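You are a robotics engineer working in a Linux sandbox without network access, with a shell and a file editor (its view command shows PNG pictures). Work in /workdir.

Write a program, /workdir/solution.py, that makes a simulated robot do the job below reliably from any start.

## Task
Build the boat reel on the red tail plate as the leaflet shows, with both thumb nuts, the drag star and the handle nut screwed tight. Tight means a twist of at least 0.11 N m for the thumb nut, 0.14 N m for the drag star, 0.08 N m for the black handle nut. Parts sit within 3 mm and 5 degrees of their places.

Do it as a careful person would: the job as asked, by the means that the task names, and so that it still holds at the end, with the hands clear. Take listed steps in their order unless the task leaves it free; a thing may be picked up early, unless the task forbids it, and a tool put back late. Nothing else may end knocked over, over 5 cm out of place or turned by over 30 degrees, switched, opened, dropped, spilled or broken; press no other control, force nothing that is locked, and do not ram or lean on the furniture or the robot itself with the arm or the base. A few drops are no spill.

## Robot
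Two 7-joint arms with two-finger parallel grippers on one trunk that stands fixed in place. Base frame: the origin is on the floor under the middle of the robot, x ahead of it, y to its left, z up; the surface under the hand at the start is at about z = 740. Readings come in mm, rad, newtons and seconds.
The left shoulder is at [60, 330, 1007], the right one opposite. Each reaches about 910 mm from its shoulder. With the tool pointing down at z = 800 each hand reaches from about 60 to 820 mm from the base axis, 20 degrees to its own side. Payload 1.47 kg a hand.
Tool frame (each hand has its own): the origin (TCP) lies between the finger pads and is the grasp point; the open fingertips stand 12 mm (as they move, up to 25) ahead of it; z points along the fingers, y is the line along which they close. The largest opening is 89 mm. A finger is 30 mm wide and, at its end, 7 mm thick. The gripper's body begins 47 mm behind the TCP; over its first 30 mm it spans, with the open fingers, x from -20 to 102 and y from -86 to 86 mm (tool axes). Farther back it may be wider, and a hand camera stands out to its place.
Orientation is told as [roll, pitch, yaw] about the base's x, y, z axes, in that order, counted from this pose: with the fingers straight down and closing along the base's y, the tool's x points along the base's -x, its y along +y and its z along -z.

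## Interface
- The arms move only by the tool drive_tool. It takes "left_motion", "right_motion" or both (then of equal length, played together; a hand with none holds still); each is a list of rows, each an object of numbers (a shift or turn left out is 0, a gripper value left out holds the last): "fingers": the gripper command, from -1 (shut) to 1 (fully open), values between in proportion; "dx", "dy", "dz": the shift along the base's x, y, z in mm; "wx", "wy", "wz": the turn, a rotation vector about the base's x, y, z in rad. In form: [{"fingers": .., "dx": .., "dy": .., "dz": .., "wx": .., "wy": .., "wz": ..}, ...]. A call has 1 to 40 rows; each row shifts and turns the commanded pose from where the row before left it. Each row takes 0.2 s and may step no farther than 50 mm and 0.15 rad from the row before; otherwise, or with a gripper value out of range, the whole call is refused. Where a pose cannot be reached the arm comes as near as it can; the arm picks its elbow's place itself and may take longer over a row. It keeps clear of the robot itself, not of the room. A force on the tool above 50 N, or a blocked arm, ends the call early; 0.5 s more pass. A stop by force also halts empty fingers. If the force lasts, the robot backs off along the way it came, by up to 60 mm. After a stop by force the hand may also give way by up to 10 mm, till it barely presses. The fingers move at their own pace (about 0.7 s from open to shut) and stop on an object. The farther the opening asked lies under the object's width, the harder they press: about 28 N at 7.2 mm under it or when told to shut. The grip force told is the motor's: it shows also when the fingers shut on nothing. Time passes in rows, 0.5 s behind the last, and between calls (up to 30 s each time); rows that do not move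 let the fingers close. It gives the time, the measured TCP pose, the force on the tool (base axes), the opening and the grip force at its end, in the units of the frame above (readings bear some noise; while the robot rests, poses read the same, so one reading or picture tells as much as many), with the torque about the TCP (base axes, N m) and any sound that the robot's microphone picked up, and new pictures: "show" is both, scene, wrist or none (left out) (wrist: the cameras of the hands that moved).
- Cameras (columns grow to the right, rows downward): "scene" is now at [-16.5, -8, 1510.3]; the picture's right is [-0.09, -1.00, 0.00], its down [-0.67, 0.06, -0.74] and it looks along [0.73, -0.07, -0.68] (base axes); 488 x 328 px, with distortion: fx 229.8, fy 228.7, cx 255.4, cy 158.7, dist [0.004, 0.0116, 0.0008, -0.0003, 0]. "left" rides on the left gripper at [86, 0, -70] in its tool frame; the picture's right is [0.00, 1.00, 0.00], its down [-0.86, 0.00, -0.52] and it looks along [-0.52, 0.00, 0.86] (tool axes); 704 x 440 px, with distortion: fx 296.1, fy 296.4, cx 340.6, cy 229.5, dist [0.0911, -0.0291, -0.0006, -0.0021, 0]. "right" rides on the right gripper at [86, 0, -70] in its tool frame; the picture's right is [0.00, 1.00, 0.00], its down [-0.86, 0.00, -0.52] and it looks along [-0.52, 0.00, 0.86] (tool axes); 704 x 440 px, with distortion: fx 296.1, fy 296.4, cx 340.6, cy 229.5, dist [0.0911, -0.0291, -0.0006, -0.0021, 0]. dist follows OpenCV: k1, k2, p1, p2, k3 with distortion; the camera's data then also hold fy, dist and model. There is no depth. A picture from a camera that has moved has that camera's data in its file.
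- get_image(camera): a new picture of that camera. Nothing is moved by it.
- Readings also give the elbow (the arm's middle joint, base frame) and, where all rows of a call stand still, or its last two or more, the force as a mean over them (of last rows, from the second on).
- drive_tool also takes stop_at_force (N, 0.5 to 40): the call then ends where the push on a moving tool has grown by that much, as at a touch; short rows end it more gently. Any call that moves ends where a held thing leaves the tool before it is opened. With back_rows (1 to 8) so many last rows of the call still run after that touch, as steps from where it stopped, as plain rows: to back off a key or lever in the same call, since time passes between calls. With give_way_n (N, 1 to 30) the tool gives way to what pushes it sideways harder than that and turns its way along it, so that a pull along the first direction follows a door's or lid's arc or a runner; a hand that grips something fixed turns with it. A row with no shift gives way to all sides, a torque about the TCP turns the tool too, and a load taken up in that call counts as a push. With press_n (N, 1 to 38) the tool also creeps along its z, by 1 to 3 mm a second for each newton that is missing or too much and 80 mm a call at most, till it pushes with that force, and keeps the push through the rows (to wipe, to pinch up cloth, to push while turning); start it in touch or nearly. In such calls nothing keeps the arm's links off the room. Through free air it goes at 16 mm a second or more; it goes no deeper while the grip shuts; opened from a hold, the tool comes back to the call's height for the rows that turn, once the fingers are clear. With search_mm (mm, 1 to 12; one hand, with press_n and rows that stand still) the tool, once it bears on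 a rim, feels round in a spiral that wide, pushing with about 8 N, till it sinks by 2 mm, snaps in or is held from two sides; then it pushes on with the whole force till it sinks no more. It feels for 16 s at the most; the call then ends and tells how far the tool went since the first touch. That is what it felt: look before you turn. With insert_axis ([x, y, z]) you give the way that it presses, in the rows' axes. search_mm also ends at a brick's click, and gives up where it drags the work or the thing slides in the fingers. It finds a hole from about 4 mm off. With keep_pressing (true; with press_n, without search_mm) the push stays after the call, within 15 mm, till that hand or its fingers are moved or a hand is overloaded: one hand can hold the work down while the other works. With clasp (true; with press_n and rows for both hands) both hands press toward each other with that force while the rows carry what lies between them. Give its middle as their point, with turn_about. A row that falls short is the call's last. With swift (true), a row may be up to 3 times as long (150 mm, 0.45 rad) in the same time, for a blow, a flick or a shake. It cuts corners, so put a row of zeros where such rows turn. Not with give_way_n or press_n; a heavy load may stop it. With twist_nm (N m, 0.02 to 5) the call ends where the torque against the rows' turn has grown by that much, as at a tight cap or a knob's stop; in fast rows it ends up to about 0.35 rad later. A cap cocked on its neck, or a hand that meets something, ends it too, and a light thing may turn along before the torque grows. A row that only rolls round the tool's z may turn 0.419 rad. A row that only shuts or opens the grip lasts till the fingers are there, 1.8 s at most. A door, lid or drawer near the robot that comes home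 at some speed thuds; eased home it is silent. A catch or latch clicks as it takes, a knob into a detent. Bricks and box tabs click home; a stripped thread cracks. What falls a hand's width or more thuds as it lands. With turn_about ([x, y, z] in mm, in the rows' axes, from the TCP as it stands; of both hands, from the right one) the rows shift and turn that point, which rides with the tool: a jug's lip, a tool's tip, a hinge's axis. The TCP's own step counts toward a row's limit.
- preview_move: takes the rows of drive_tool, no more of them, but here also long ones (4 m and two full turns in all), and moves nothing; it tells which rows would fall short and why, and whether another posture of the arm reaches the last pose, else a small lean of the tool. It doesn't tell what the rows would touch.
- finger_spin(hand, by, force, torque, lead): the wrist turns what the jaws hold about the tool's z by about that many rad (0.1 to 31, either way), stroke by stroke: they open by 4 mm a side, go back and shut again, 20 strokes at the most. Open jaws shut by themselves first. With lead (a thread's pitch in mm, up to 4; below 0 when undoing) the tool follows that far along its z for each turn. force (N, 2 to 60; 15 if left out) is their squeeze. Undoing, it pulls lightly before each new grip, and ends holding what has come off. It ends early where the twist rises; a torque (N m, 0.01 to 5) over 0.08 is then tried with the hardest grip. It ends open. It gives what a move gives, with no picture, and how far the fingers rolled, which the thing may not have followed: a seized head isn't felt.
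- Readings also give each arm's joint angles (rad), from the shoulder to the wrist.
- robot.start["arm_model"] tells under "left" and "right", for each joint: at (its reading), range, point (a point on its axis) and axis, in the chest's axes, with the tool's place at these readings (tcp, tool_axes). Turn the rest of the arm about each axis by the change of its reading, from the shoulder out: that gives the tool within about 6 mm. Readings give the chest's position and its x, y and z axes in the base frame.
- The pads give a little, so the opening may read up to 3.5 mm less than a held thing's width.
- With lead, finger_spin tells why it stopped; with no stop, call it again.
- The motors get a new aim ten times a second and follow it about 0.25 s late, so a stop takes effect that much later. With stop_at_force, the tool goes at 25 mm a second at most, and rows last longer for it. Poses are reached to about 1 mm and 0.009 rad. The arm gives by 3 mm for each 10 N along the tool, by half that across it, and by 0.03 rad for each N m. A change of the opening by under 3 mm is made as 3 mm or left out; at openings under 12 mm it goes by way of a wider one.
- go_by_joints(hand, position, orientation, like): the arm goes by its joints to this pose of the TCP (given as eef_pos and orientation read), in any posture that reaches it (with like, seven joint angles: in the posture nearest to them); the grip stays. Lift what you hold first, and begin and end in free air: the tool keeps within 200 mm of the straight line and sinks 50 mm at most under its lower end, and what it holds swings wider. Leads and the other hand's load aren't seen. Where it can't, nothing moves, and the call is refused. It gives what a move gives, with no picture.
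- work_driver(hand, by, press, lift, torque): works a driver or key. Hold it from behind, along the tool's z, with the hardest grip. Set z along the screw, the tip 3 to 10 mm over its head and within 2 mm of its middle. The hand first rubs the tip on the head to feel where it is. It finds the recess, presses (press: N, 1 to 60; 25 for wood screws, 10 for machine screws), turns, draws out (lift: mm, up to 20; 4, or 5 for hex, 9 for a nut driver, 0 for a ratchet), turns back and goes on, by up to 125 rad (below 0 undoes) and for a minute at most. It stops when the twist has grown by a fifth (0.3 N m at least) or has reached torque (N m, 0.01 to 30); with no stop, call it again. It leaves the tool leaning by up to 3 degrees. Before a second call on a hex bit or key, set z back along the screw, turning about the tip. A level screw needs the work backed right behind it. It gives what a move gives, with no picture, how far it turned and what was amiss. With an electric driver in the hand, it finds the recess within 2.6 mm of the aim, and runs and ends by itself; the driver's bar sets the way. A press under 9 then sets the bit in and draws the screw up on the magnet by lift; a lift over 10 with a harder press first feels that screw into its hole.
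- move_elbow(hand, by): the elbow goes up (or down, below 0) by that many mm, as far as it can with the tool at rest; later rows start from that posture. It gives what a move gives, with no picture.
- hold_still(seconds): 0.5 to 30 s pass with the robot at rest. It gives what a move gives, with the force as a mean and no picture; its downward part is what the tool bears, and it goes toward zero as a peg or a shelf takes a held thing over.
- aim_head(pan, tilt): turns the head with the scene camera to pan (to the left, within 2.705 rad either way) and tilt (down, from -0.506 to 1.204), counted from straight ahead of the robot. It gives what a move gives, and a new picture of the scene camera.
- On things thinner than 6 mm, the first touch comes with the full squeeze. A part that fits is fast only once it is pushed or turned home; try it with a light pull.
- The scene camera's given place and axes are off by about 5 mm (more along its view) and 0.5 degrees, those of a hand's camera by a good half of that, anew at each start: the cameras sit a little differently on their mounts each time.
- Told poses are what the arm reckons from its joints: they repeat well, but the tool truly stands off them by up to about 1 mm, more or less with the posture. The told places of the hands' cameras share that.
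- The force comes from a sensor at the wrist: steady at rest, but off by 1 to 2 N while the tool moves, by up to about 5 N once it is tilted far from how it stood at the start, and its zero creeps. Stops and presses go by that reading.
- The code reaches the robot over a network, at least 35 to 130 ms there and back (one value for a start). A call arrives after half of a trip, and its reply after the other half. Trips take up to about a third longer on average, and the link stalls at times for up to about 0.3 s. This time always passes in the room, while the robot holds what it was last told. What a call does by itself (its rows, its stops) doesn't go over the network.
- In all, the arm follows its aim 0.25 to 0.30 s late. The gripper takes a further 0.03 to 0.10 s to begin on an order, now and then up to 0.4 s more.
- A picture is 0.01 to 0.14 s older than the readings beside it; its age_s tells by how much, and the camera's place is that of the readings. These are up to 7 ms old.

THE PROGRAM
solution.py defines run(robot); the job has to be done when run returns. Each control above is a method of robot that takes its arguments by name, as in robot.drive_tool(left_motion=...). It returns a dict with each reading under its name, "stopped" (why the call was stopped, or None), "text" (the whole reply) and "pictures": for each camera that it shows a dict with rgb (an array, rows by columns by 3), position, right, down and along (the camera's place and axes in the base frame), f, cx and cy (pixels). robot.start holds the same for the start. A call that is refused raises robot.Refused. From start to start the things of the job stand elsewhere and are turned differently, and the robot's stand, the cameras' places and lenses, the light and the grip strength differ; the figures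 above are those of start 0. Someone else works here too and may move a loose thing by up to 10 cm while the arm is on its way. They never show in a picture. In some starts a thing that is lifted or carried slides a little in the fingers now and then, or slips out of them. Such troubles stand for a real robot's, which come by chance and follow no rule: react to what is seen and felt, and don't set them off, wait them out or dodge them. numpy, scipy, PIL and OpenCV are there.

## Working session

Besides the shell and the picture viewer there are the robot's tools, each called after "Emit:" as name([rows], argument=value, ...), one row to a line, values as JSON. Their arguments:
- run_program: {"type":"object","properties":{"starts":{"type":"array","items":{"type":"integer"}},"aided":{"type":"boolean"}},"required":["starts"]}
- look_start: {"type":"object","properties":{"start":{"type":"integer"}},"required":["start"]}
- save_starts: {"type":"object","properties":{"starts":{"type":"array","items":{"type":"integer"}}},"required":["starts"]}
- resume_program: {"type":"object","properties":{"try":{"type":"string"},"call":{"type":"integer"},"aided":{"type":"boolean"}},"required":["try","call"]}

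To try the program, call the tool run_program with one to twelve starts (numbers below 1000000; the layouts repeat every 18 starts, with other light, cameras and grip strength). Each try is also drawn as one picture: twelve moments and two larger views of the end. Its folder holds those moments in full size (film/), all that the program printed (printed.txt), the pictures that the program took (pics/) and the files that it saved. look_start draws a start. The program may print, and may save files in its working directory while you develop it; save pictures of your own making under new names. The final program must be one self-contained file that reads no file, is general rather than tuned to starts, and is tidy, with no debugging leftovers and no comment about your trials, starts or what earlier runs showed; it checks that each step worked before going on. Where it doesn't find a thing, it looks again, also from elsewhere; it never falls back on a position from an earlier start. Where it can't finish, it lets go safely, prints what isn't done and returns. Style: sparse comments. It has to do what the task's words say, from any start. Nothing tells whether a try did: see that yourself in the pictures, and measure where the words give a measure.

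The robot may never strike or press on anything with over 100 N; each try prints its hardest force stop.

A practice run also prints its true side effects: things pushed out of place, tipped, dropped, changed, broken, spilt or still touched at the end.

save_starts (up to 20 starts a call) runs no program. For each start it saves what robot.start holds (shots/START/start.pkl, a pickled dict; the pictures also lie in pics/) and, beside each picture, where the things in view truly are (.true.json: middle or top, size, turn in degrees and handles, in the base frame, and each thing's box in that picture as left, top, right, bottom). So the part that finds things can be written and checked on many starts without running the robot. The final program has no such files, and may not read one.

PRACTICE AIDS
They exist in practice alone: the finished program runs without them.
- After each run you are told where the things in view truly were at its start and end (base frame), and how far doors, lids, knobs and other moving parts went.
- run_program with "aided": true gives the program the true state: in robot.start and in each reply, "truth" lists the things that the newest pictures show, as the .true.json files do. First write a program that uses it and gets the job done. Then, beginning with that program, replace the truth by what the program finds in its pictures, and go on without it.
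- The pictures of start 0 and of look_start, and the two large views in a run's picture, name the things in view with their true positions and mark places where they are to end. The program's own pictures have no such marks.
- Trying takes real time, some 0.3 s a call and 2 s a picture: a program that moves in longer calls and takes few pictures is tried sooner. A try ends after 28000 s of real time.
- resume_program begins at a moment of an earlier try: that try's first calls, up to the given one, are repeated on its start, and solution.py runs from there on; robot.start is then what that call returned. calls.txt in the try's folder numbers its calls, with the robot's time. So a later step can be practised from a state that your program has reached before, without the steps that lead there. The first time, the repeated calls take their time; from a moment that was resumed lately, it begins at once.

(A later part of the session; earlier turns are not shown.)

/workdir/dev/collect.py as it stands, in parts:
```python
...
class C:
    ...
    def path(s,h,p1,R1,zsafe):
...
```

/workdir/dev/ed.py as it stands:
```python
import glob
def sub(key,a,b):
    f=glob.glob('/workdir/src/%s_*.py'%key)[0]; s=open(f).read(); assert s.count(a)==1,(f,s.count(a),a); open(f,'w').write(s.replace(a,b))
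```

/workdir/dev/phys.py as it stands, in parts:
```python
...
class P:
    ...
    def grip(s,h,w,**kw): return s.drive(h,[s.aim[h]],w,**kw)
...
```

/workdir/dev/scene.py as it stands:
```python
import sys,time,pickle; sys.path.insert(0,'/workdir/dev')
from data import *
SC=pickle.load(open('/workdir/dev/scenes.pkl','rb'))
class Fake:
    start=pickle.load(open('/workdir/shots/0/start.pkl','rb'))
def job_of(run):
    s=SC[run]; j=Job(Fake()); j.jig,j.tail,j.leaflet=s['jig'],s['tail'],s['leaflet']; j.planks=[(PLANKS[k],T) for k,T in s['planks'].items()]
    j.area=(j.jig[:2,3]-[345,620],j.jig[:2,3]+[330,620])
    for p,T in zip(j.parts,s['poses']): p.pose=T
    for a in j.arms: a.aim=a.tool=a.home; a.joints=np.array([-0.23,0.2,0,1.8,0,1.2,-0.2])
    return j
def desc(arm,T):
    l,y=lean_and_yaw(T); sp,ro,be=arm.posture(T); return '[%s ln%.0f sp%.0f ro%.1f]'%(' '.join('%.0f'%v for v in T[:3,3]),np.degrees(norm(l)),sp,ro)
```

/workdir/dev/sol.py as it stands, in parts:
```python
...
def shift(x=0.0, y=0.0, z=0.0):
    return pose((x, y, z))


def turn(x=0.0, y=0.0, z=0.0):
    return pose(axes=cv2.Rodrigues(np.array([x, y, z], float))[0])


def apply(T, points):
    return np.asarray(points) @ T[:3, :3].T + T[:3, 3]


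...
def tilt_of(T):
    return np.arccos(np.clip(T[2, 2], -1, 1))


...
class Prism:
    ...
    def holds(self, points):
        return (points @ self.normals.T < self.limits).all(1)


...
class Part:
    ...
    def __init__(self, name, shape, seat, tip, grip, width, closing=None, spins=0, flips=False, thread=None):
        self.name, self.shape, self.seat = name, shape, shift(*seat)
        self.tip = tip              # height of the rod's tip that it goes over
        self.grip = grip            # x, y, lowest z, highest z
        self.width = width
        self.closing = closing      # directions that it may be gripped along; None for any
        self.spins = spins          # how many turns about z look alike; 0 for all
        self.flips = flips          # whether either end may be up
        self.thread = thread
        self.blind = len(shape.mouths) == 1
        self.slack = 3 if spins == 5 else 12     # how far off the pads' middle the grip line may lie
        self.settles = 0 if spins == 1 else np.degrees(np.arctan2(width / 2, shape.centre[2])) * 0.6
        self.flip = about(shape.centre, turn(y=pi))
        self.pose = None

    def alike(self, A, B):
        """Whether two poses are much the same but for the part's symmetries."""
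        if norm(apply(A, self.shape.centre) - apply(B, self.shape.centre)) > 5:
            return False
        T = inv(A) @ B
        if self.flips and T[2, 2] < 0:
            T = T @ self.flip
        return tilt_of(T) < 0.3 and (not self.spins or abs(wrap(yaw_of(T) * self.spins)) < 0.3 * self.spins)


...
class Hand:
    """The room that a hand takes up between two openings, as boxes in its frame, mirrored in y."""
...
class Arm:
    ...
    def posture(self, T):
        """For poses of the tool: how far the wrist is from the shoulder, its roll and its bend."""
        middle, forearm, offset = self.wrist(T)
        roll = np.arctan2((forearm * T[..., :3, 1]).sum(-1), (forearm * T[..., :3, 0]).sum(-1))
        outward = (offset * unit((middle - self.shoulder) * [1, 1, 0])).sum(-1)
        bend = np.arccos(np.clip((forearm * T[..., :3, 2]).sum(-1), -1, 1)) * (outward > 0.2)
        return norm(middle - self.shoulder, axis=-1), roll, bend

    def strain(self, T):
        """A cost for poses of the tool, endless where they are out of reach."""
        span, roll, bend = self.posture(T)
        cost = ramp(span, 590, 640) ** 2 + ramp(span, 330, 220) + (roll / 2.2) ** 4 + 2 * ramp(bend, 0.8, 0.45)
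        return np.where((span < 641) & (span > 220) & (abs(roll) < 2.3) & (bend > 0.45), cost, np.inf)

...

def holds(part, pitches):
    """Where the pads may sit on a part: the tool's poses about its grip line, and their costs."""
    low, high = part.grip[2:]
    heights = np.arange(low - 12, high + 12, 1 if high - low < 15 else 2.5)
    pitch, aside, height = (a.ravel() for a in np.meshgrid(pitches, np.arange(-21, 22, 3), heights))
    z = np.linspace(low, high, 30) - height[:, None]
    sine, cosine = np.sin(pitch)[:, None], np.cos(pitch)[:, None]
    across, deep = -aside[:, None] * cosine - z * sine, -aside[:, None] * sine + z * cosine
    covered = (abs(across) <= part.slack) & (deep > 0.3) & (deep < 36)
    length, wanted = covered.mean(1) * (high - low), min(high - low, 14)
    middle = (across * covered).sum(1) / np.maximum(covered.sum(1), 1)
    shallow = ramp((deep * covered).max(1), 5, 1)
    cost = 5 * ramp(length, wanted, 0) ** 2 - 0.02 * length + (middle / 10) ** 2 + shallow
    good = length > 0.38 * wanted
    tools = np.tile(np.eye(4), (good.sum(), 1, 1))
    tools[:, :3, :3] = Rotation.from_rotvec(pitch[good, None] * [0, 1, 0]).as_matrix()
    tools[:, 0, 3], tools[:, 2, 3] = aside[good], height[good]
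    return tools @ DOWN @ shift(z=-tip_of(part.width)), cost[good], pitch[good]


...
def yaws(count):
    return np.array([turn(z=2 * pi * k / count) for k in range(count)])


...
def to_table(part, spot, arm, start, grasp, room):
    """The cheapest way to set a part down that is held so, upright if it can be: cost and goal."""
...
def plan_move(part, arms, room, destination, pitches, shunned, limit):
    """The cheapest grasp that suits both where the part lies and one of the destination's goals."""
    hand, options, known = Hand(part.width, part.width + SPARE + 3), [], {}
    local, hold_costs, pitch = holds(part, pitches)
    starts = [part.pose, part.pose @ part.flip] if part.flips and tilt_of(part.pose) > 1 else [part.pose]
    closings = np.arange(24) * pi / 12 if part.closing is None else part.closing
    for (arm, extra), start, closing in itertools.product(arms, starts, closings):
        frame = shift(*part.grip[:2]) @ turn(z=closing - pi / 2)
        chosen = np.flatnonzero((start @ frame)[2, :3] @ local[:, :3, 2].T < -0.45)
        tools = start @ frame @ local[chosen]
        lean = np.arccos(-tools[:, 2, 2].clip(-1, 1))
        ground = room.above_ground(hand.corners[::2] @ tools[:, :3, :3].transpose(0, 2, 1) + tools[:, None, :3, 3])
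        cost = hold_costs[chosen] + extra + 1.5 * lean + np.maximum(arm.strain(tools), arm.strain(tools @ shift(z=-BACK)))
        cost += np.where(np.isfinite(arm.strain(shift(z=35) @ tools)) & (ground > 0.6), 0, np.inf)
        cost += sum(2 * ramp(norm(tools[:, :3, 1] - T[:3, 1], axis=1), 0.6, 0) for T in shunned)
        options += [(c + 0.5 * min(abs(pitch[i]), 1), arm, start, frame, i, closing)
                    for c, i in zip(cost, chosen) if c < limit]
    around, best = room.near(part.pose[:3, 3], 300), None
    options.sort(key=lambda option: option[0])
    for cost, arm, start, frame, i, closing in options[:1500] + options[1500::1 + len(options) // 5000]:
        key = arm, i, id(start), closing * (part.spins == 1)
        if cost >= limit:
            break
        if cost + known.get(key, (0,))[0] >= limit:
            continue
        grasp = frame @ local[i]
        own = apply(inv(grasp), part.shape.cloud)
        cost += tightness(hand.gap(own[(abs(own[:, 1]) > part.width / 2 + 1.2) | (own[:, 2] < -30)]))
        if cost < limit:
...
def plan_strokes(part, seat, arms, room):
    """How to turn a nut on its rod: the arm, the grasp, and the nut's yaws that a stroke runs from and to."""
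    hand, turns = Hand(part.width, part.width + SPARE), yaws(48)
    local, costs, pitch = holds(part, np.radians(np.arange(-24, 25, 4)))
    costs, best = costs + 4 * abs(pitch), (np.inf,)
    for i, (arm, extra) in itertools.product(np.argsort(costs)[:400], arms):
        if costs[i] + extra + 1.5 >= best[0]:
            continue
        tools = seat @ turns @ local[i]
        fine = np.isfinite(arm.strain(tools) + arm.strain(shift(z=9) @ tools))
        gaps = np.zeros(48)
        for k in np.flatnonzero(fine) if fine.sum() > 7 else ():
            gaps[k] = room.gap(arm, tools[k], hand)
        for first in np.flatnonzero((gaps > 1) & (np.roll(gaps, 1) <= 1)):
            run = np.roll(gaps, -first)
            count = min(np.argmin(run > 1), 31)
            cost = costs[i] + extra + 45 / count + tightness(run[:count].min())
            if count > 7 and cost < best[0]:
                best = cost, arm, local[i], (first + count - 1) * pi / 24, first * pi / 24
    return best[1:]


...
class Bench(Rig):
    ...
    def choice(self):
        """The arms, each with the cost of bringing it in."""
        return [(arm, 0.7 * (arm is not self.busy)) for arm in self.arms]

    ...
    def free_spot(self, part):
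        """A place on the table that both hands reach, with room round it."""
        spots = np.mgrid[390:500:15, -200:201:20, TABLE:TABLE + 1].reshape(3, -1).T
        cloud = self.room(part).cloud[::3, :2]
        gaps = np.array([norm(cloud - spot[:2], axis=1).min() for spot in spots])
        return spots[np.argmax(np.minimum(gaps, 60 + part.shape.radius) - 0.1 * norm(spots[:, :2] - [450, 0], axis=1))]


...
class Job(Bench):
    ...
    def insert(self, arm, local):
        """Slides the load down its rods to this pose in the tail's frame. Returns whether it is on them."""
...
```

```bash
cd /workdir; python3 - <<'E'
import sys; sys.path.insert(0,'/workdir/dev')
from ed import sub
sub('e','self.low, self.high = boxes[:, None, 0::2], boxes[:, None, 1::2]','''spans = boxes.reshape(-1, 3, 2).transpose(1, 0, 2).astype(np.float32)
        self.middles, self.halves = spans.mean(2, keepdims=True), np.diff(spans) / 2''')
sub('e','''        points = np.c_[points[:, 0], abs(points[:, 1]), points[:, 2]]
        points = points[(points[:, 1] < 100) & (points[:, 2] < 40) & (abs(points[:, 0] - 27) < 100)]
        outside = np.maximum(np.maximum(self.low - points, points - self.high), 0)
        return np.sqrt(np.einsum("bnk,bnk->bn", outside, outside).min(initial=225))''','''        """The least gap, up to 15 mm, to points given as rows of x, y and z."""
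        x, y, z = points.astype(np.float32)
        y = abs(y)
        near = (y < 100) & (z < 40) & (abs(x - 27) < 100)
        outside = np.maximum(abs(np.array([x[near], y[near], z[near]])[:, None] - self.middles) - self.halves, 0)
        return np.sqrt(np.square(outside).sum(0).min(initial=225))''')
sub('f','hand.gap((points - T[:3, 3]) @ T[:3, :3])','hand.gap(T[:3, :3].T @ (points - T[:3, 3]).T)')
sub('f','''(own[:, 2] < -30)]))''','''(own[:, 2] < -30)].T))''')
sub('b','(0, 0, 34, 42), 58','(0, 0, 28, 42), 58')
sub('f','np.argsort(costs)[:400]','np.argsort(costs)[:250]')
E
export OMP_NUM_THREADS=1 OPENBLAS_NUM_THREADS=1; (timeout 570 python3 /tmp/p2.py 007_start2 007_start4 007_start5 007_start7 > /tmp/o1 2>&1 & timeout 570 python3 /tmp/p2.py 007_start9 007_start14 007_start17 006_start13 007_start8 > /tmp/o2 2>&1; wait); cat /tmp/o1 /tmp/o2 | awk '/^00/ || /PARK|STUCK|missing|Error|strokes/ || /ln[1-9][0-9]/ || / [1-9][0-9]\.[0-9]s/ || /c[4-9]\./ || /c[1-9][0-9]/' | cut -c1-140
```

```text
007_start2 [640.   1.]
  spool        t0 l  c3.0 21.4s [622 200 805 ln0 sp503 ro-0.3] [640 1 826 ln0 sp595 ro-0.5] drop 7 tipz 32.0
  foot         t88 l PARK c12.9 0.7s [731 205 782 ln14 sp550 ro0.2] [457 -3 771 ln12 sp431 ro-1.5] tilt 90 tipz 35.5
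  foot         t90 l PARK c3.1 4.6s [458 -1 770 ln48 sp442 ro-2.2] [442 -40 783 ln42 sp546 ro-0.8] tilt 0 tipz 25.5
  pillar       t0 l  c1.0 5.4s [782 357 785 ln10 sp611 ro0.6] [686 1 811 ln10 sp596 ro0.5] drop 0 tipz 20.5
  pillar       t0 l  c0.1 2.4s [749 119 785 ln10 sp605 ro-0.4] [593 1 799 ln10 sp516 ro0.7] drop 0 tipz 8.0
  pinion       t0 l  c1.8 1.3s [746 83 770 ln10 sp620 ro-0.7] [640 2 844 ln10 sp575 ro-1.2] drop 0 tipz 5.0
      strokes ('right', '180 deg', '[677 6 860 ln0 sp635 ro1.3]', 'tipz 1.0') 4.0s
      strokes ('right', '120 deg', '[598 -1 861 ln0 sp564 ro-0.0]', 'tipz 2.0') 5.0s
  drag star    t17 r  c4.0 0.5s [553 -272 772 ln8 sp393 ro0.0] [636 -21 872 ln10 sp566 ro2.0] drop 0 tipz 4.0
      strokes ('right', '225 deg', '[640 -22 869 ln0 sp590 ro1.7]', 'tipz 1.0') 0.4s
      strokes ('right', '225 deg', '[640 -22 897 ln0 sp596 ro1.7]', 'tipz 3.0') 1.0s
007_start4 [640.   1.]
  spool        t0 l  c3.0 25.1s [583 131 805 ln0 sp485 ro-0.5] [640 1 827 ln0 sp595 ro-0.5] drop 7 tipz 32.0
  foot         t89 r PARK c6.7 3.7s [548 280 779 ln60 sp586 ro2.1] [439 28 769 ln30 sp572 ro-0.3] tilt 0 tipz 8.0
  pillar       t21 l  c1.3 4.5s [764 35 781 ln22 sp602 ro-1.3] [687 1 809 ln10 sp597 ro0.5] drop 0 tipz 18.0
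  pinion       t0 l  c1.8 1.0s [795 355 770 ln10 sp618 ro-0.1] [639 5 844 ln10 sp564 ro-0.9] drop 0 tipz 5.0
  main gear    t0 l  c5.8 1.4s [870 316 770 ln30 sp630 ro-0.5] [640 -19 845 ln30 sp527 ro-1.2] drop 0 tipz 9.0
  spacer       t31 l  c0.7 0.4s [536 -271 776 ln28 sp606 ro-0.9] [637 -20 858 ln10 sp563 ro0.0] drop 0 tipz 8.0
  thumb nut    t89 r PARK c10.1 1.7s [742 -393 774 ln30 sp629 ro1.9] [462 12 771 ln30 sp586 ro0.1] tilt 30 tipz 0.0
      strokes ('right', '120 deg', '[679 4 861 ln0 sp636 ro1.1]', 'tipz 2.0') 3.7s
      strokes ('right', '120 deg', '[599 -1 861 ln0 sp565 ro-0.0]', 'tipz 2.0') 4.8s
      strokes ('right', '225 deg', '[640 -22 869 ln0 sp591 ro1.7]', 'tipz 1.0') 0.4s
      strokes ('right', '225 deg', '[640 -22 897 ln0 sp597 ro1.7]', 'tipz 3.0') 1.1s
007_start5 [591. -51.]
  spool        t15 l  c5.7 40.7s [488 338 802 ln11 sp313 ro0.1] [596 -56 820 ln5 sp610 ro-0.2] drop 0 tipz 33.0
  pillar       t16 l  c0.8 8.8s [495 141 787 ln13 sp424 ro-0.2] [636 -50 814 ln5 sp599 ro0.6] drop 0 tipz 23.0
  main gear    t0 l  c3.6 2.4s [747 11 770 ln15 sp622 ro-0.3] [590 -76 844 ln15 sp560 ro-1.1] drop 0 tipz 6.0
  spacer       t35 r  c1.1 0.3s [600 -455 774 ln20 sp490 ro-1.0] [587 -73 857 ln15 sp461 ro-0.6] drop 0 tipz 8.0
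      strokes ('right', '180 deg', '[628 -45 860 ln0 sp568 ro1.4]', 'tipz 1.0') 4.4s
      strokes ('right', '120 deg', '[549 -52 861 ln0 sp497 ro0.0]', 'tipz 2.0') 4.0s
      strokes ('right', '225 deg', '[590 -73 869 ln0 sp525 ro1.6]', 'tipz 1.0') 0.3s
      strokes ('right', '225 deg', '[590 -73 897 ln0 sp531 ro1.6]', 'tipz 3.0') 0.8s
007_start7 [ 640. -100.]
  spool        t0 r  c3.1 16.5s [513 -157 790 ln5 sp428 ro-0.6] [646 -105 816 ln5 sp563 ro-1.1] drop 0 tipz 29.0
  foot         t0 r  c0.5 0.1s [501 233 795 ln15 sp579 ro0.2] [640 -65 821 ln15 sp541 ro1.4] drop 0 tipz 33.0
  pillar       t0 r  c1.5 2.7s [697 87 807 ln15 sp625 ro-0.2] [685 -99 821 ln15 sp533 ro-0.4] drop 0 tipz 30.5
  pillar       t0 r  c1.1 4.3s [767 -104 785 ln10 sp630 ro0.6] [591 -100 811 ln10 sp465 ro-0.5] drop 0 tipz 20.5
  bridge plate t1 l  c0.9 1.5s [687 209 796 ln9 sp536 ro-0.9] [639 -122 845 ln10 sp624 ro-0.4] drop 0 tipz 11.0
  pinion       t0 r  c2.5 1.0s [762 -150 770 ln10 sp616 ro0.7] [640 -104 844 ln10 sp538 ro1.3] drop 0 tipz 5.0
  main gear    t0 l  c4.6 1.3s [803 179 770 ln20 sp604 ro0.1] [640 -123 844 ln20 sp588 ro-0.5] drop 0 tipz 7.0
      strokes ('right', '180 deg', '[677 -94 860 ln0 sp593 ro1.5]', 'tipz 1.0') 1.9s
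      strokes ('right', '180 deg', '[599 -106 860 ln0 sp518 ro0.9]', 'tipz 1.0') 3.3s
      strokes ('right', '225 deg', '[640 -123 869 ln0 sp551 ro1.8]', 'tipz 1.0') 0.2s
  handle nut   t92 r PARK c12.9 0.9s [551 -458 771 ln8 sp444 ro0.1] [451 1 770 ln6 sp462 ro-0.2] tilt 90 tipz 9.0
  handle nut   t90 l PARK c7.5 2.7s [440 -6 771 ln48 sp429 ro2.2] [459 -15 770 ln22 sp545 ro-0.3] tilt 20 tipz 0.0
      strokes ('right', '225 deg', '[640 -123 897 ln0 sp557 ro1.8]', 'tipz 3.0') 0.6s
007_start9 [690. -49.]
  spool        t0 r  c3.1 22.3s [547 88 791 ln5 sp546 ro0.4] [685 -54 817 ln5 sp589 ro0.4] drop 0 tipz 30.0
  pillar       t0 l  c2.4 12.2s [712 96 798 ln20 sp550 ro0.8] [736 -49 813 ln20 sp630 ro0.6] drop 0 tipz 23.0
  STUCK there is no way to grasp the pillar [ 923. -220.  745.] 90.0
  bridge plate t0 l  c-0.0 1.7s [754 249 799 ln20 sp562 ro-0.9] [689 -70 849 ln20 sp593 ro-0.3] drop 0 tipz 16.0
  main gear    t0 r  c5.3 3.7s [813 -95 770 ln20 sp635 ro0.2] [691 -71 844 ln20 sp563 ro1.2] drop 0 tipz 7.0
  thumb nut    t63 r PARK c3.4 2.8s [725 -446 772 ln3 sp602 ro1.7] [451 3 771 ln36 sp584 ro0.3] tilt 30 tipz 11.0
  thumb nut    t0 r  c2.9 1.2s [449 2 770 ln10 sp425 ro1.5] [730 -47 864 ln10 sp633 ro1.0] drop -0 tipz 5.0
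      strokes () 0.4s
      strokes ('right', '180 deg', '[650 -55 860 ln0 sp584 ro0.9]', 'tipz 1.0') 3.8s
  STUCK there is no way to grasp the drag star [ 914. -297.  740.] 0.0
      strokes ('right', '225 deg', '[690 -72 869 ln0 sp615 ro1.7]', 'tipz 1.0') 0.3s
  STUCK there is no way to grasp the handle nut [ 576. -328.  755.] 167.0
      strokes ('right', '225 deg', '[690 -72 897 ln0 sp621 ro1.7]', 'tipz 3.0') 0.8s
007_start14 [589. -49.]
  spool        t0 r  c3.0 29.7s [454 110 790 ln5 sp494 ro-0.1] [584 -55 816 ln5 sp498 ro0.3] drop 0 tipz 29.0
  pillar       t0 l  c0.0 4.7s [674 142 787 ln10 sp530 ro0.6] [543 -49 801 ln10 sp507 ro0.8] drop 0 tipz 10.5
  spacer       t102 l  c7.0 0.3s [460 -319 767 ln62 sp606 ro1.8] [574 -88 852 ln40 sp593 ro-1.3] drop 0 tipz 8.0
      strokes ('right', '180 deg', '[627 -43 860 ln0 sp568 ro1.4]', 'tipz 1.0') 4.8s
      strokes ('right', '120 deg', '[548 -51 861 ln0 sp497 ro0.0]', 'tipz 2.0') 4.8s
      strokes ('right', '225 deg', '[589 -72 869 ln0 sp524 ro1.6]', 'tipz 1.0') 0.4s
      strokes ('right', '225 deg', '[589 -72 897 ln0 sp531 ro1.6]', 'tipz 3.0') 1.1s
007_start17 [591. -49.]
  spool        t0 r  c3.0 27.2s [475 168 793 ln0 sp574 ro1.1] [591 -49 827 ln0 sp528 ro0.6] drop 7 tipz 32.0
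  main gear    t45 l  c3.9 2.7s [685 56 773 ln12 sp576 ro-0.8] [591 -66 844 ln40 sp517 ro-1.6] drop 3 tipz 8.0
  spacer       t0 l  c0.5 0.4s [718 -38 772 ln15 sp617 ro-0.0] [588 -70 857 ln15 sp530 ro-0.2] drop 0 tipz 8.0
  side cover   t12 r  c2.7 1.3s [685 -149 792 ln12 sp617 ro-1.9] [591 -72 861 ln0 sp523 ro1.1] drop 0 tipz 22.0
  thumb nut    t0 r  c2.2 0.6s [799 -334 770 ln10 sp621 ro0.1] [630 -48 864 ln10 sp541 ro1.0] drop 0 tipz 5.0
      strokes ('right', '180 deg', '[628 -44 860 ln0 sp569 ro1.4]', 'tipz 1.0') 4.7s
      strokes ('right', '120 deg', '[549 -51 861 ln0 sp497 ro0.0]', 'tipz 2.0') 4.4s
      strokes ('right', '225 deg', '[591 -72 869 ln0 sp525 ro1.6]', 'tipz 1.0') 0.3s
      strokes ('right', '225 deg', '[591 -72 897 ln0 sp532 ro1.6]', 'tipz 3.0') 0.9s
006_start13 [590. -50.]
  spool        t0 l  c3.0 20.1s [599 66 805 ln0 sp526 ro1.2] [590 -49 827 ln0 sp579 ro-0.4] drop 7 tipz 32.0
  foot         t90 l PARK c13.1 2.3s [493 27 773 ln24 sp537 ro-0.6] [420 -8 773 ln24 sp497 ro-0.6] tilt 90 tipz 20.5
  foot         t90 l PARK c3.9 4.7s [420 28 770 ln48 sp358 ro-2.2] [420 -22 790 ln42 sp568 ro-0.5] tilt 0 tipz 33.0
  pinion       t0 l  c3.0 1.5s [743 28 770 ln15 sp627 ro-0.9] [588 -43 844 ln15 sp529 ro-0.9] drop 0 tipz 6.0
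  spacer       t0 l  c0.1 0.3s [468 -256 773 ln10 sp596 ro-0.1] [586 -70 858 ln10 sp549 ro0.1] drop 0 tipz 8.0
      strokes ('right', '180 deg', '[627 -44 860 ln0 sp568 ro1.4]', 'tipz 1.0') 3.5s
  thumb nut    t0 r  c2.7 0.4s [813 -329 770 ln10 sp635 ro0.1] [552 -48 864 ln10 sp464 ro0.6] drop 0 tipz 5.0
      strokes ('right', '120 deg', '[548 -51 861 ln0 sp497 ro-0.0]', 'tipz 2.0') 3.5s
      strokes ('right', '225 deg', '[590 -72 869 ln0 sp525 ro1.6]', 'tipz 1.0') 0.3s
  handle nut   t50 r PARK c3.4 2.3s [625 49 777 ln10 sp599 ro-0.1] [447 2 771 ln28 sp419 ro-1.9] tilt 20 tipz 8.0
      strokes ('right', '225 deg', '[590 -72 897 ln0 sp531 ro1.6]', 'tipz 3.0') 0.8s
007_start8 [591. 101.]
  spool        t0 l  c3.1 17.9s [555 512 791 ln5 sp472 ro-0.4] [596 95 818 ln5 sp533 ro-0.4] drop 0 tipz 30.0
  pillar       t0 l  c0.7 4.2s [727 177 780 ln10 sp595 ro-1.8] [637 101 806 ln10 sp588 ro0.3] drop 0 tipz 15.5
  missing pinion
  side cover   t8 r  c4.0 1.2s [757 -208 796 ln19 sp630 ro1.3] [590 76 864 ln20 sp534 ro0.9] drop 0 tipz 26.0
      strokes ('left', '180 deg', '[628 107 860 ln0 sp543 ro2.2]', 'tipz 1.0') 2.3s
  thumb nut    t0 l  c1.9 0.5s [730 97 770 ln10 sp602 ro-0.8] [550 101 864 ln10 sp443 ro0.8] drop 0 tipz 5.0
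      strokes ('left', '180 deg', '[550 95 860 ln0 sp478 ro1.8]', 'tipz 1.0') 3.6s
      strokes ('right', '225 deg', '[591 78 869 ln0 sp603 ro1.7]', 'tipz 1.0') 0.3s
      strokes ('right', '225 deg', '[590 78 897 ln0 sp609 ro1.7]', 'tipz 3.0') 0.8s
```

```bash
cd /workdir; for s in 3 9; do awk -v s="$s" '/^== start/{p=($3==s)} p' alltrue.txt | cut -c1-110; done; echo; echo far:; awk '/^== start/{s=$3} {if (match($0,/\[([0-9]+), (-?[0-9]+), /)) { split(substr($0,RSTART+1,RLENGTH),a,","); x=a[1]+0; y=a[2]+0; ay=(y<0?-y:y); d=sqrt((x-60)^2+(ay-330)^2); if ($1!="==" && $0!~/board|jig/ && (d>735||d<330)) print s, int(d), $0}}' alltrue.txt | cut -c1-110
```

```text
== start 3 [429.5, 172.0, 1057.4] [344.3, -612.2, 1097.8] [0.2, -0.2, 1007.0] [-0.136, 0.878]
    black drag washer  [642, -140, 760] [27, 27, 3] yaw -90.0 tilt 0 [759.0, 762.0] 
    black handle nut   [806, -269, 760] [18, 18, 16] yaw -6.0 tilt 0 [752.0, 767.0] 
    brass main gear    [719, 175, 756] [32, 32, 8] yaw -13.0 tilt 0 [752.0, 760.0] 
    brass spacer       [729, -95, 755] [24, 24, 21] yaw -156.0 tilt 33 [737.0, 773.0] 
    bridge plate       [756, 320, 794] [94, 94, 69] yaw -90.0 tilt 0 [760.0, 829.0] 
    crank handle       [745, -345, 769] [18, 97, 34] yaw -90.0 tilt 0 [752.0, 786.0] 
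    drag star          [668, -242, 756] [52, 54, 9] yaw -129.0 tilt 0 [752.0, 761.0] 
    frame board        [710, 245, 758] [270, 200, 36] yaw -90.0 tilt 0 [740.0, 776.0] 
    frame pillar       [703, 134, 774] [12, 12, 44] yaw 135.0 tilt 0 [752.0, 796.0] 
    frame pillar       [862, 235, 762] [12, 12, 44] yaw 142.0 tilt 0 [740.0, 784.0] 
    red side cover     [637, -431, 755] [94, 94, 30] yaw 2.0 tilt 0 [740.0, 770.0] 
    reel foot          [586, 234, 762] [17, 76, 44] yaw 149.0 tilt 0 [740.0, 784.0] 
    steel pinion       [659, 373, 758] [13, 13, 12] yaw -129.0 tilt 0 [752.0, 764.0] 
    thumb nut          [577, -155, 745] [18, 18, 10] yaw 160.0 tilt 0 [740.0, 750.0] 
    thumb nut          [776, -142, 757] [18, 18, 10] yaw 142.0 tilt 0 [752.0, 761.0] 
    yellow spool       [568, 58, 761] [58, 58, 42] yaw -17.0 tilt 0 [740.0, 782.0] 
== start 9 [373.9, 117.6, 1081.2] [400.7, -230.5, 1091.3] [0.0, -0.0, 1006.9] [-0.133, 0.679]
    black drag washer  [642, -190, 760] [27, 27, 3] yaw -90.0 tilt 0 [759.0, 762.0] 
    black handle nut   [578, -330, 748] [18, 18, 16] yaw -170.0 tilt 164 [737.0, 759.0] 
    brass main gear    [813, -96, 744] [32, 32, 8] yaw -55.0 tilt 0 [740.0, 748.0] 
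    brass spacer       [549, -192, 750] [24, 24, 21] yaw 47.0 tilt 0 [740.0, 761.0] 
    bridge plate       [756, 270, 794] [94, 94, 69] yaw -90.0 tilt 0 [760.0, 829.0] 
    crank handle       [745, -395, 769] [18, 97, 34] yaw -90.0 tilt 0 [752.0, 786.0] 
    drag star          [914, -300, 744] [52, 54, 9] yaw -82.0 tilt 0 [740.0, 749.0] 
    frame pillar       [706, 94, 774] [12, 12, 44] yaw -178.0 tilt 0 [752.0, 796.0] 
    frame pillar       [719, 38, 762] [12, 12, 44] yaw 88.0 tilt 0 [740.0, 784.0] 
    red side cover     [754, -217, 767] [94, 94, 30] yaw -90.0 tilt 0 [752.0, 782.0] 
    reel foot          [625, 262, 774] [17, 76, 44] yaw 45.0 tilt 0 [752.0, 796.0] 
    steel pinion       [705, 427, 746] [13, 13, 12] yaw -46.0 tilt 0 [740.0, 752.0] 
    thumb nut          [681, -488, 745] [18, 18, 10] yaw 115.0 tilt 0 [740.0, 750.0] 
    thumb nut          [724, -439, 749] [18, 18, 10] yaw -175.0 tilt 90 [738.0, 759.0] 
    yellow spool       [551, 94, 761] [58, 58, 42] yaw -42.0 tilt 0 [740.0, 782.0] 

far:
0 751     frame pillar       [782, 122, 762] [12, 12, 44] yaw -158.0 tilt 0 [740.0, 784.0] 
0 787     frame pillar       [847, 340, 762] [12, 12, 44] yaw -47.0 tilt 0 [740.0, 784.0] 
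1 277     thumb nut          [337, -345, 745] [18, 18, 10] yaw -55.0 tilt 0 [740.0, 750.0] 
3 748     black handle nut   [806, -269, 760] [18, 18, 16] yaw -6.0 tilt 0 [752.0, 767.0] 
3 807     frame pillar       [862, 235, 762] [12, 12, 44] yaw 142.0 tilt 0 [740.0, 784.0] 
3 740     thumb nut          [776, -142, 757] [18, 18, 10] yaw 142.0 tilt 0 [752.0, 761.0] 
4 813     brass main gear    [873, 315, 744] [32, 32, 8] yaw 102.0 tilt 0 [740.0, 748.0] 
4 760     frame pillar       [764, 42, 762] [12, 12, 44] yaw 1.0 tilt 0 [740.0, 784.0] 
4 740     steel pinion       [800, 355, 746] [13, 13, 12] yaw -156.0 tilt 0 [740.0, 752.0] 
5 753     brass main gear    [744, 14, 744] [32, 32, 8] yaw -65.0 tilt 0 [740.0, 748.0] 
6 764     black handle nut   [786, -90, 748] [18, 18, 16] yaw -95.0 tilt 0 [740.0, 755.0] 
6 777     brass spacer       [771, 16, 750] [24, 24, 21] yaw 33.0 tilt 0 [740.0, 761.0] 
6 775     steel pinion       [793, 77, 746] [13, 13, 12] yaw 179.0 tilt 0 [740.0, 752.0] 
7 758     brass main gear    [803, 179, 744] [32, 32, 8] yaw 71.0 tilt 0 [740.0, 748.0] 
7 751     frame pillar       [774, -97, 762] [12, 12, 44] yaw -144.0 tilt 0 [740.0, 784.0] 
9 788     brass main gear    [813, -96, 744] [32, 32, 8] yaw -55.0 tilt 0 [740.0, 748.0] 
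9 854     drag star          [914, -300, 744] [52, 54, 9] yaw -82.0 tilt 0 [740.0, 749.0] 
11 754     steel pinion       [746, -17, 746] [13, 13, 12] yaw -45.0 tilt 0 [740.0, 752.0] 
12 740     black handle nut   [790, -456, 748] [18, 18, 16] yaw -112.0 tilt 0 [740.0, 755.0] 
13 750     steel pinion       [744, 22, 746] [13, 13, 12] yaw 134.0 tilt 0 [740.0, 752.0] 
13 751     thumb nut          [811, -329, 745] [18, 18, 10] yaw -176.0 tilt 0 [740.0, 750.0] 
15 754     brass main gear    [769, 72, 744] [32, 32, 8] yaw -43.0 tilt 0 [740.0, 748.0] 
16 761     brass main gear    [821, 361, 744] [32, 32, 8] yaw 89.0 tilt 0 [740.0, 748.0] 
17 736     thumb nut          [796, -335, 745] [18, 18, 10] yaw 63.0 tilt 0 [740.0, 750.0] 
```

```bash
cd /workdir; python3 - <<'E'
import sys; sys.path.insert(0,'/workdir/dev')
from ed import sub
sub('b','''        self.slack = 3 if spins == 5 else 12     # how far off the pads' middle the grip line may lie
''','')
sub('b','''    def alike(self, A, B):''','''    def grip_frame(self, closing):
        """The frame on the grip line whose y is this closing direction; a star is held by two of its tips."""
        frame = shift(*self.grip[:2]) @ turn(z=closing - pi / 2)
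        return frame @ shift(x=6.5 * np.sin(5 * closing)) if self.shape is STAR else frame

    def alike(self, A, B):''')
sub('f','''def holds(part, pitches):
    """Where the pads may sit on a part: the tool's poses about its grip line, and their costs."""''','''def holds(part, pitches, slack=12):
    """The tool's poses about a part's grip line, with that line within slack of the pads' middle, and their costs."""''')
sub('f','<= part.slack)','<= slack)')
sub('f','frame = shift(*part.grip[:2]) @ turn(z=closing - pi / 2)','frame = part.grip_frame(closing)')
sub('f','closing * (part.spins == 1)','closing * bool(part.spins)')
sub('f','''    local, costs, pitch = holds(part, np.radians(np.arange(-24, 25, 4)))
    costs, best = costs + 4 * abs(pitch), (np.inf,)
    for i, (arm, extra) in itertools.product(np.argsort(costs)[:250], arms):
        if costs[i] + extra + 1.5 >= best[0]:
            continue
''','''    local, costs, pitch = holds(part, np.radians(np.arange(-24, 25, 4)), 4)
    costs, best = costs + 4 * abs(pitch), (np.inf,)
    for i, (arm, extra) in itertools.product(np.argsort(costs), arms):
        if costs[i] + extra + 1.5 >= best[0]:
            continue
''')
E
cat > /tmp/p3.py <<'E'
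import sys; sys.path.insert(0,'/workdir/dev')
from scene import *
j=job_of('007_start9'); p=j.parts[-1]; print(p.pose, j.free_spot(p))
room=j.room(p); spot=j.free_spot(p); n=[0,0]; 
def dest(arm,start,grasp):
    r=to_table(p,spot,arm,start,grasp,room); n[0]+=1; n[1]+=r[1] is not None
    a=np.degrees(np.arccos(-grasp[2,2])); A.append(a); return r
A=[]
P=plan_move(p,j.choice(),room,dest,np.radians(np.arange(-180,180,6)),[],35); print(n,P,np.unique(np.round(A),return_counts=True))
E
export OMP_NUM_THREADS=1 OPENBLAS_NUM_THREADS=1; python3 /tmp/p3.py & python3 /tmp/p2.py 007_start9 | tail -14; wait
```

```text
[[  -0.21    0.95    0.22  576.08]
 [   0.97    0.23   -0.08 -327.95]
 [  -0.12    0.2    -0.97  755.14]
 [   0.      0.      0.      1.  ]] [450.   0. 740.]
[363, 0] None (array([132., 138., 144., 150., 156., 162., 168., 174., 180.]), array([ 1, 10, 16, 32, 52, 58, 77, 69, 48]))
  drag washer  t0 r  c1.9 2.5s [640 -190 781 ln5 sp500 ro0.1] [690 -74 851 ln5 sp598 ro1.0] drop 7 tipz -3.0
  spacer       t0 r  c0.1 0.4s [549 -191 771 ln0 sp432 ro-0.0] [690 -72 856 ln0 sp613 ro-0.1] drop 0 tipz 5.5
  side cover   t0 r  c1.8 0.9s [751 -244 799 ln0 sp622 ro0.9] [687 -77 861 ln0 sp609 ro0.7] drop 0 tipz 22.0
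  thumb nut    t63 r PARK c3.4 1.9s [725 -446 772 ln3 sp602 ro1.7] [451 3 771 ln36 sp584 ro0.3] tilt 30 tipz 11.0
  thumb nut    t0 r  c2.9 0.7s [449 2 770 ln10 sp425 ro1.5] [730 -47 864 ln10 sp633 ro1.0] drop -0 tipz 5.0
      strokes ('right', '98 deg', '[729 -49 863 ln8 sp637 ro1.0]', 'tipz 4.0') 2.2s
  thumb nut    t0 r  c0.5 0.4s [681 -487 768 ln0 sp565 ro-0.5] [651 -49 862 ln0 sp588 ro0.6] drop 0 tipz 3.0
      strokes ('right', '120 deg', '[649 -50 861 ln0 sp585 ro0.1]', 'tipz 2.0') 4.7s
  drag star    t0 r PARK c7.5 0.4s [903 -302 768 ln42 sp641 ro0.8] [444 5 774 ln32 sp415 ro-1.9] tilt 10 tipz 12.0
  drag star    t0 r  c0.9 0.3s [447 -3 764 ln0 sp430 ro0.1] [686 -76 870 ln0 sp609 ro0.4] drop 0 tipz 2.0
      strokes ('right', '225 deg', '[690 -72 869 ln0 sp615 ro1.7]', 'tipz 1.0') 0.2s
  crank        t0 r  c0.5 0.1s [754 -393 781 ln5 sp600 ro0.1] [688 -72 887 ln5 sp596 ro-0.4] drop 0 tipz 4.0
  STUCK there is no way to grasp the handle nut [ 576. -328.  755.] 167.0
      strokes ('right', '225 deg', '[690 -72 897 ln0 sp621 ro1.7]', 'tipz 3.0') 0.4s
```

```bash
cd /workdir; cat > /tmp/p3.py <<'E'
import sys; sys.path.insert(0,'/workdir/dev')
from scene import *
j=job_of('007_start9'); p=j.parts[-1]
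room=j.room(p); spot=j.free_spot(p); hand=Hand(p.width,p.width+9); out={}
def dest(arm,start,grasp):
    pivot=grasp[:3,1]; a=round(np.degrees(np.arctan2(grasp[2,0],-grasp[2,2])))
    for ang in (90,-90,105,-105):
        T=turn(*np.radians(ang)*pivot)
        if (T@grasp)[2,2]>-0.45: continue
        T=shift(z=-apply(T,p.shape.corners)[:,2].min())@T; c=apply(T@grasp,hand.corners); out.setdefault((a,abs(ang)),[]).append((round(1.5-c[:,2].min(),1),int(c[:,2].argmin()//16)))
    return np.inf,None
P=plan_move(p,j.choice(),room,dest,np.radians(np.arange(-180,180,6)),[],35)
for k in sorted(out): print(k,len(out[k]),min(out[k]))
E
python3 /tmp/p3.py
```

```text
(-168, 105) 20 (np.float64(48.9), 7)
(-162, 105) 5 (np.float64(47.5), 7)
(-156, 105) 17 (np.float64(31.4), 7)
(-150, 90) 8 (np.float64(58.3), 7)
(-150, 105) 8 (np.float64(22.5), 7)
(-144, 90) 4 (np.float64(45.4), 7)
(-144, 105) 4 (np.float64(8.5), 7)
(-138, 90) 6 (np.float64(31.9), 7)
(-138, 105) 6 (np.float64(4.8), 0)
(-132, 90) 1 (np.float64(21.1), 7)
(-132, 105) 1 (np.float64(5.0), 0)
(138, 90) 4 (np.float64(10.0), 0)
(138, 105) 4 (np.float64(4.5), 0)
(144, 90) 12 (np.float64(5.0), 0)
(144, 105) 12 (np.float64(1.3), 0)
(150, 90) 24 (np.float64(2.8), 0)
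(150, 105) 24 (np.float64(-0.5), 0)
(156, 105) 35 (np.float64(-4.7), 0)
(162, 105) 53 (np.float64(-4.0), 0)
(168, 105) 57 (np.float64(-3.2), 0)
```

```bash
cd /workdir; cat > /tmp/p3.py <<'E'
import sys; sys.path.insert(0,'/workdir/dev')
from scene import *
j=job_of('007_start9'); p=j.parts[-1]
room=j.room(p); spot=j.free_spot(p); hand=Hand(p.width,p.width+9); out={}
def dest(arm,start,grasp):
    pivot=grasp[:3,1]; a=round(np.degrees(np.arctan2(grasp[2,0],-grasp[2,2])))
    if a==144 and len(out)<2 and arm not in out:
      out[arm]=1
      for ang in (90,-90):
        T=turn(*np.radians(ang)*pivot)
        if (T@grasp)[2,2]>-0.45: continue
        T = shift(*-apply(T, p.shape.centre)[:2], -apply(T, p.shape.corners)[:, 2].min()) @ T
        drop = max(0, 1.5 - apply(T @ grasp, hand.corners)[:, 2].min())
        goals = shift(*spot[:2], TABLE + drop) @ yaws(16) @ T
        print(arm.name,drop,*arm.posture(goals@grasp),arm.strain(goals@grasp),arm.strain(shift(z=60)@goals@grasp),np.array([room.gap(arm,G@grasp,hand) for G in goals]),sep='\n')
    return np.inf,None
P=plan_move(p,j.choice(),room,dest,np.radians(np.arange(-180,180,6)),[],35)
print(p.settles, tilt_of(p.pose))
E
python3 /tmp/p3.py
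```

```text
right
10.95085509755246
[435.93 378.57 349.96 333.94 345.04 369.37 419.55 491.8  565.94 628.68 672.34 690.19 679.27 641.23 582.62 510.29]
[-2.33 -2.33 -2.45 -3.03  2.53  2.34  2.32  2.35  2.42  2.52  2.71  3.09 -2.8  -2.54 -2.44 -2.36]
[1.14 0.83 0.   0.   0.   0.   1.06 1.38 1.71 2.07 2.41 2.47 2.43 2.19 1.79 1.46]
[inf inf inf inf inf inf inf inf inf inf inf inf inf inf inf inf]
[1.04 0.94  inf  inf  inf 1.16 1.01 1.14  inf  inf  inf  inf  inf  inf  inf 1.18]
[1.5  1.5  1.5  1.5  1.5  1.5  1.5  1.5  1.12 0.   1.5  0.   0.   1.5  1.5  1.5 ]
29.96352932527572 2.908113842800382
```

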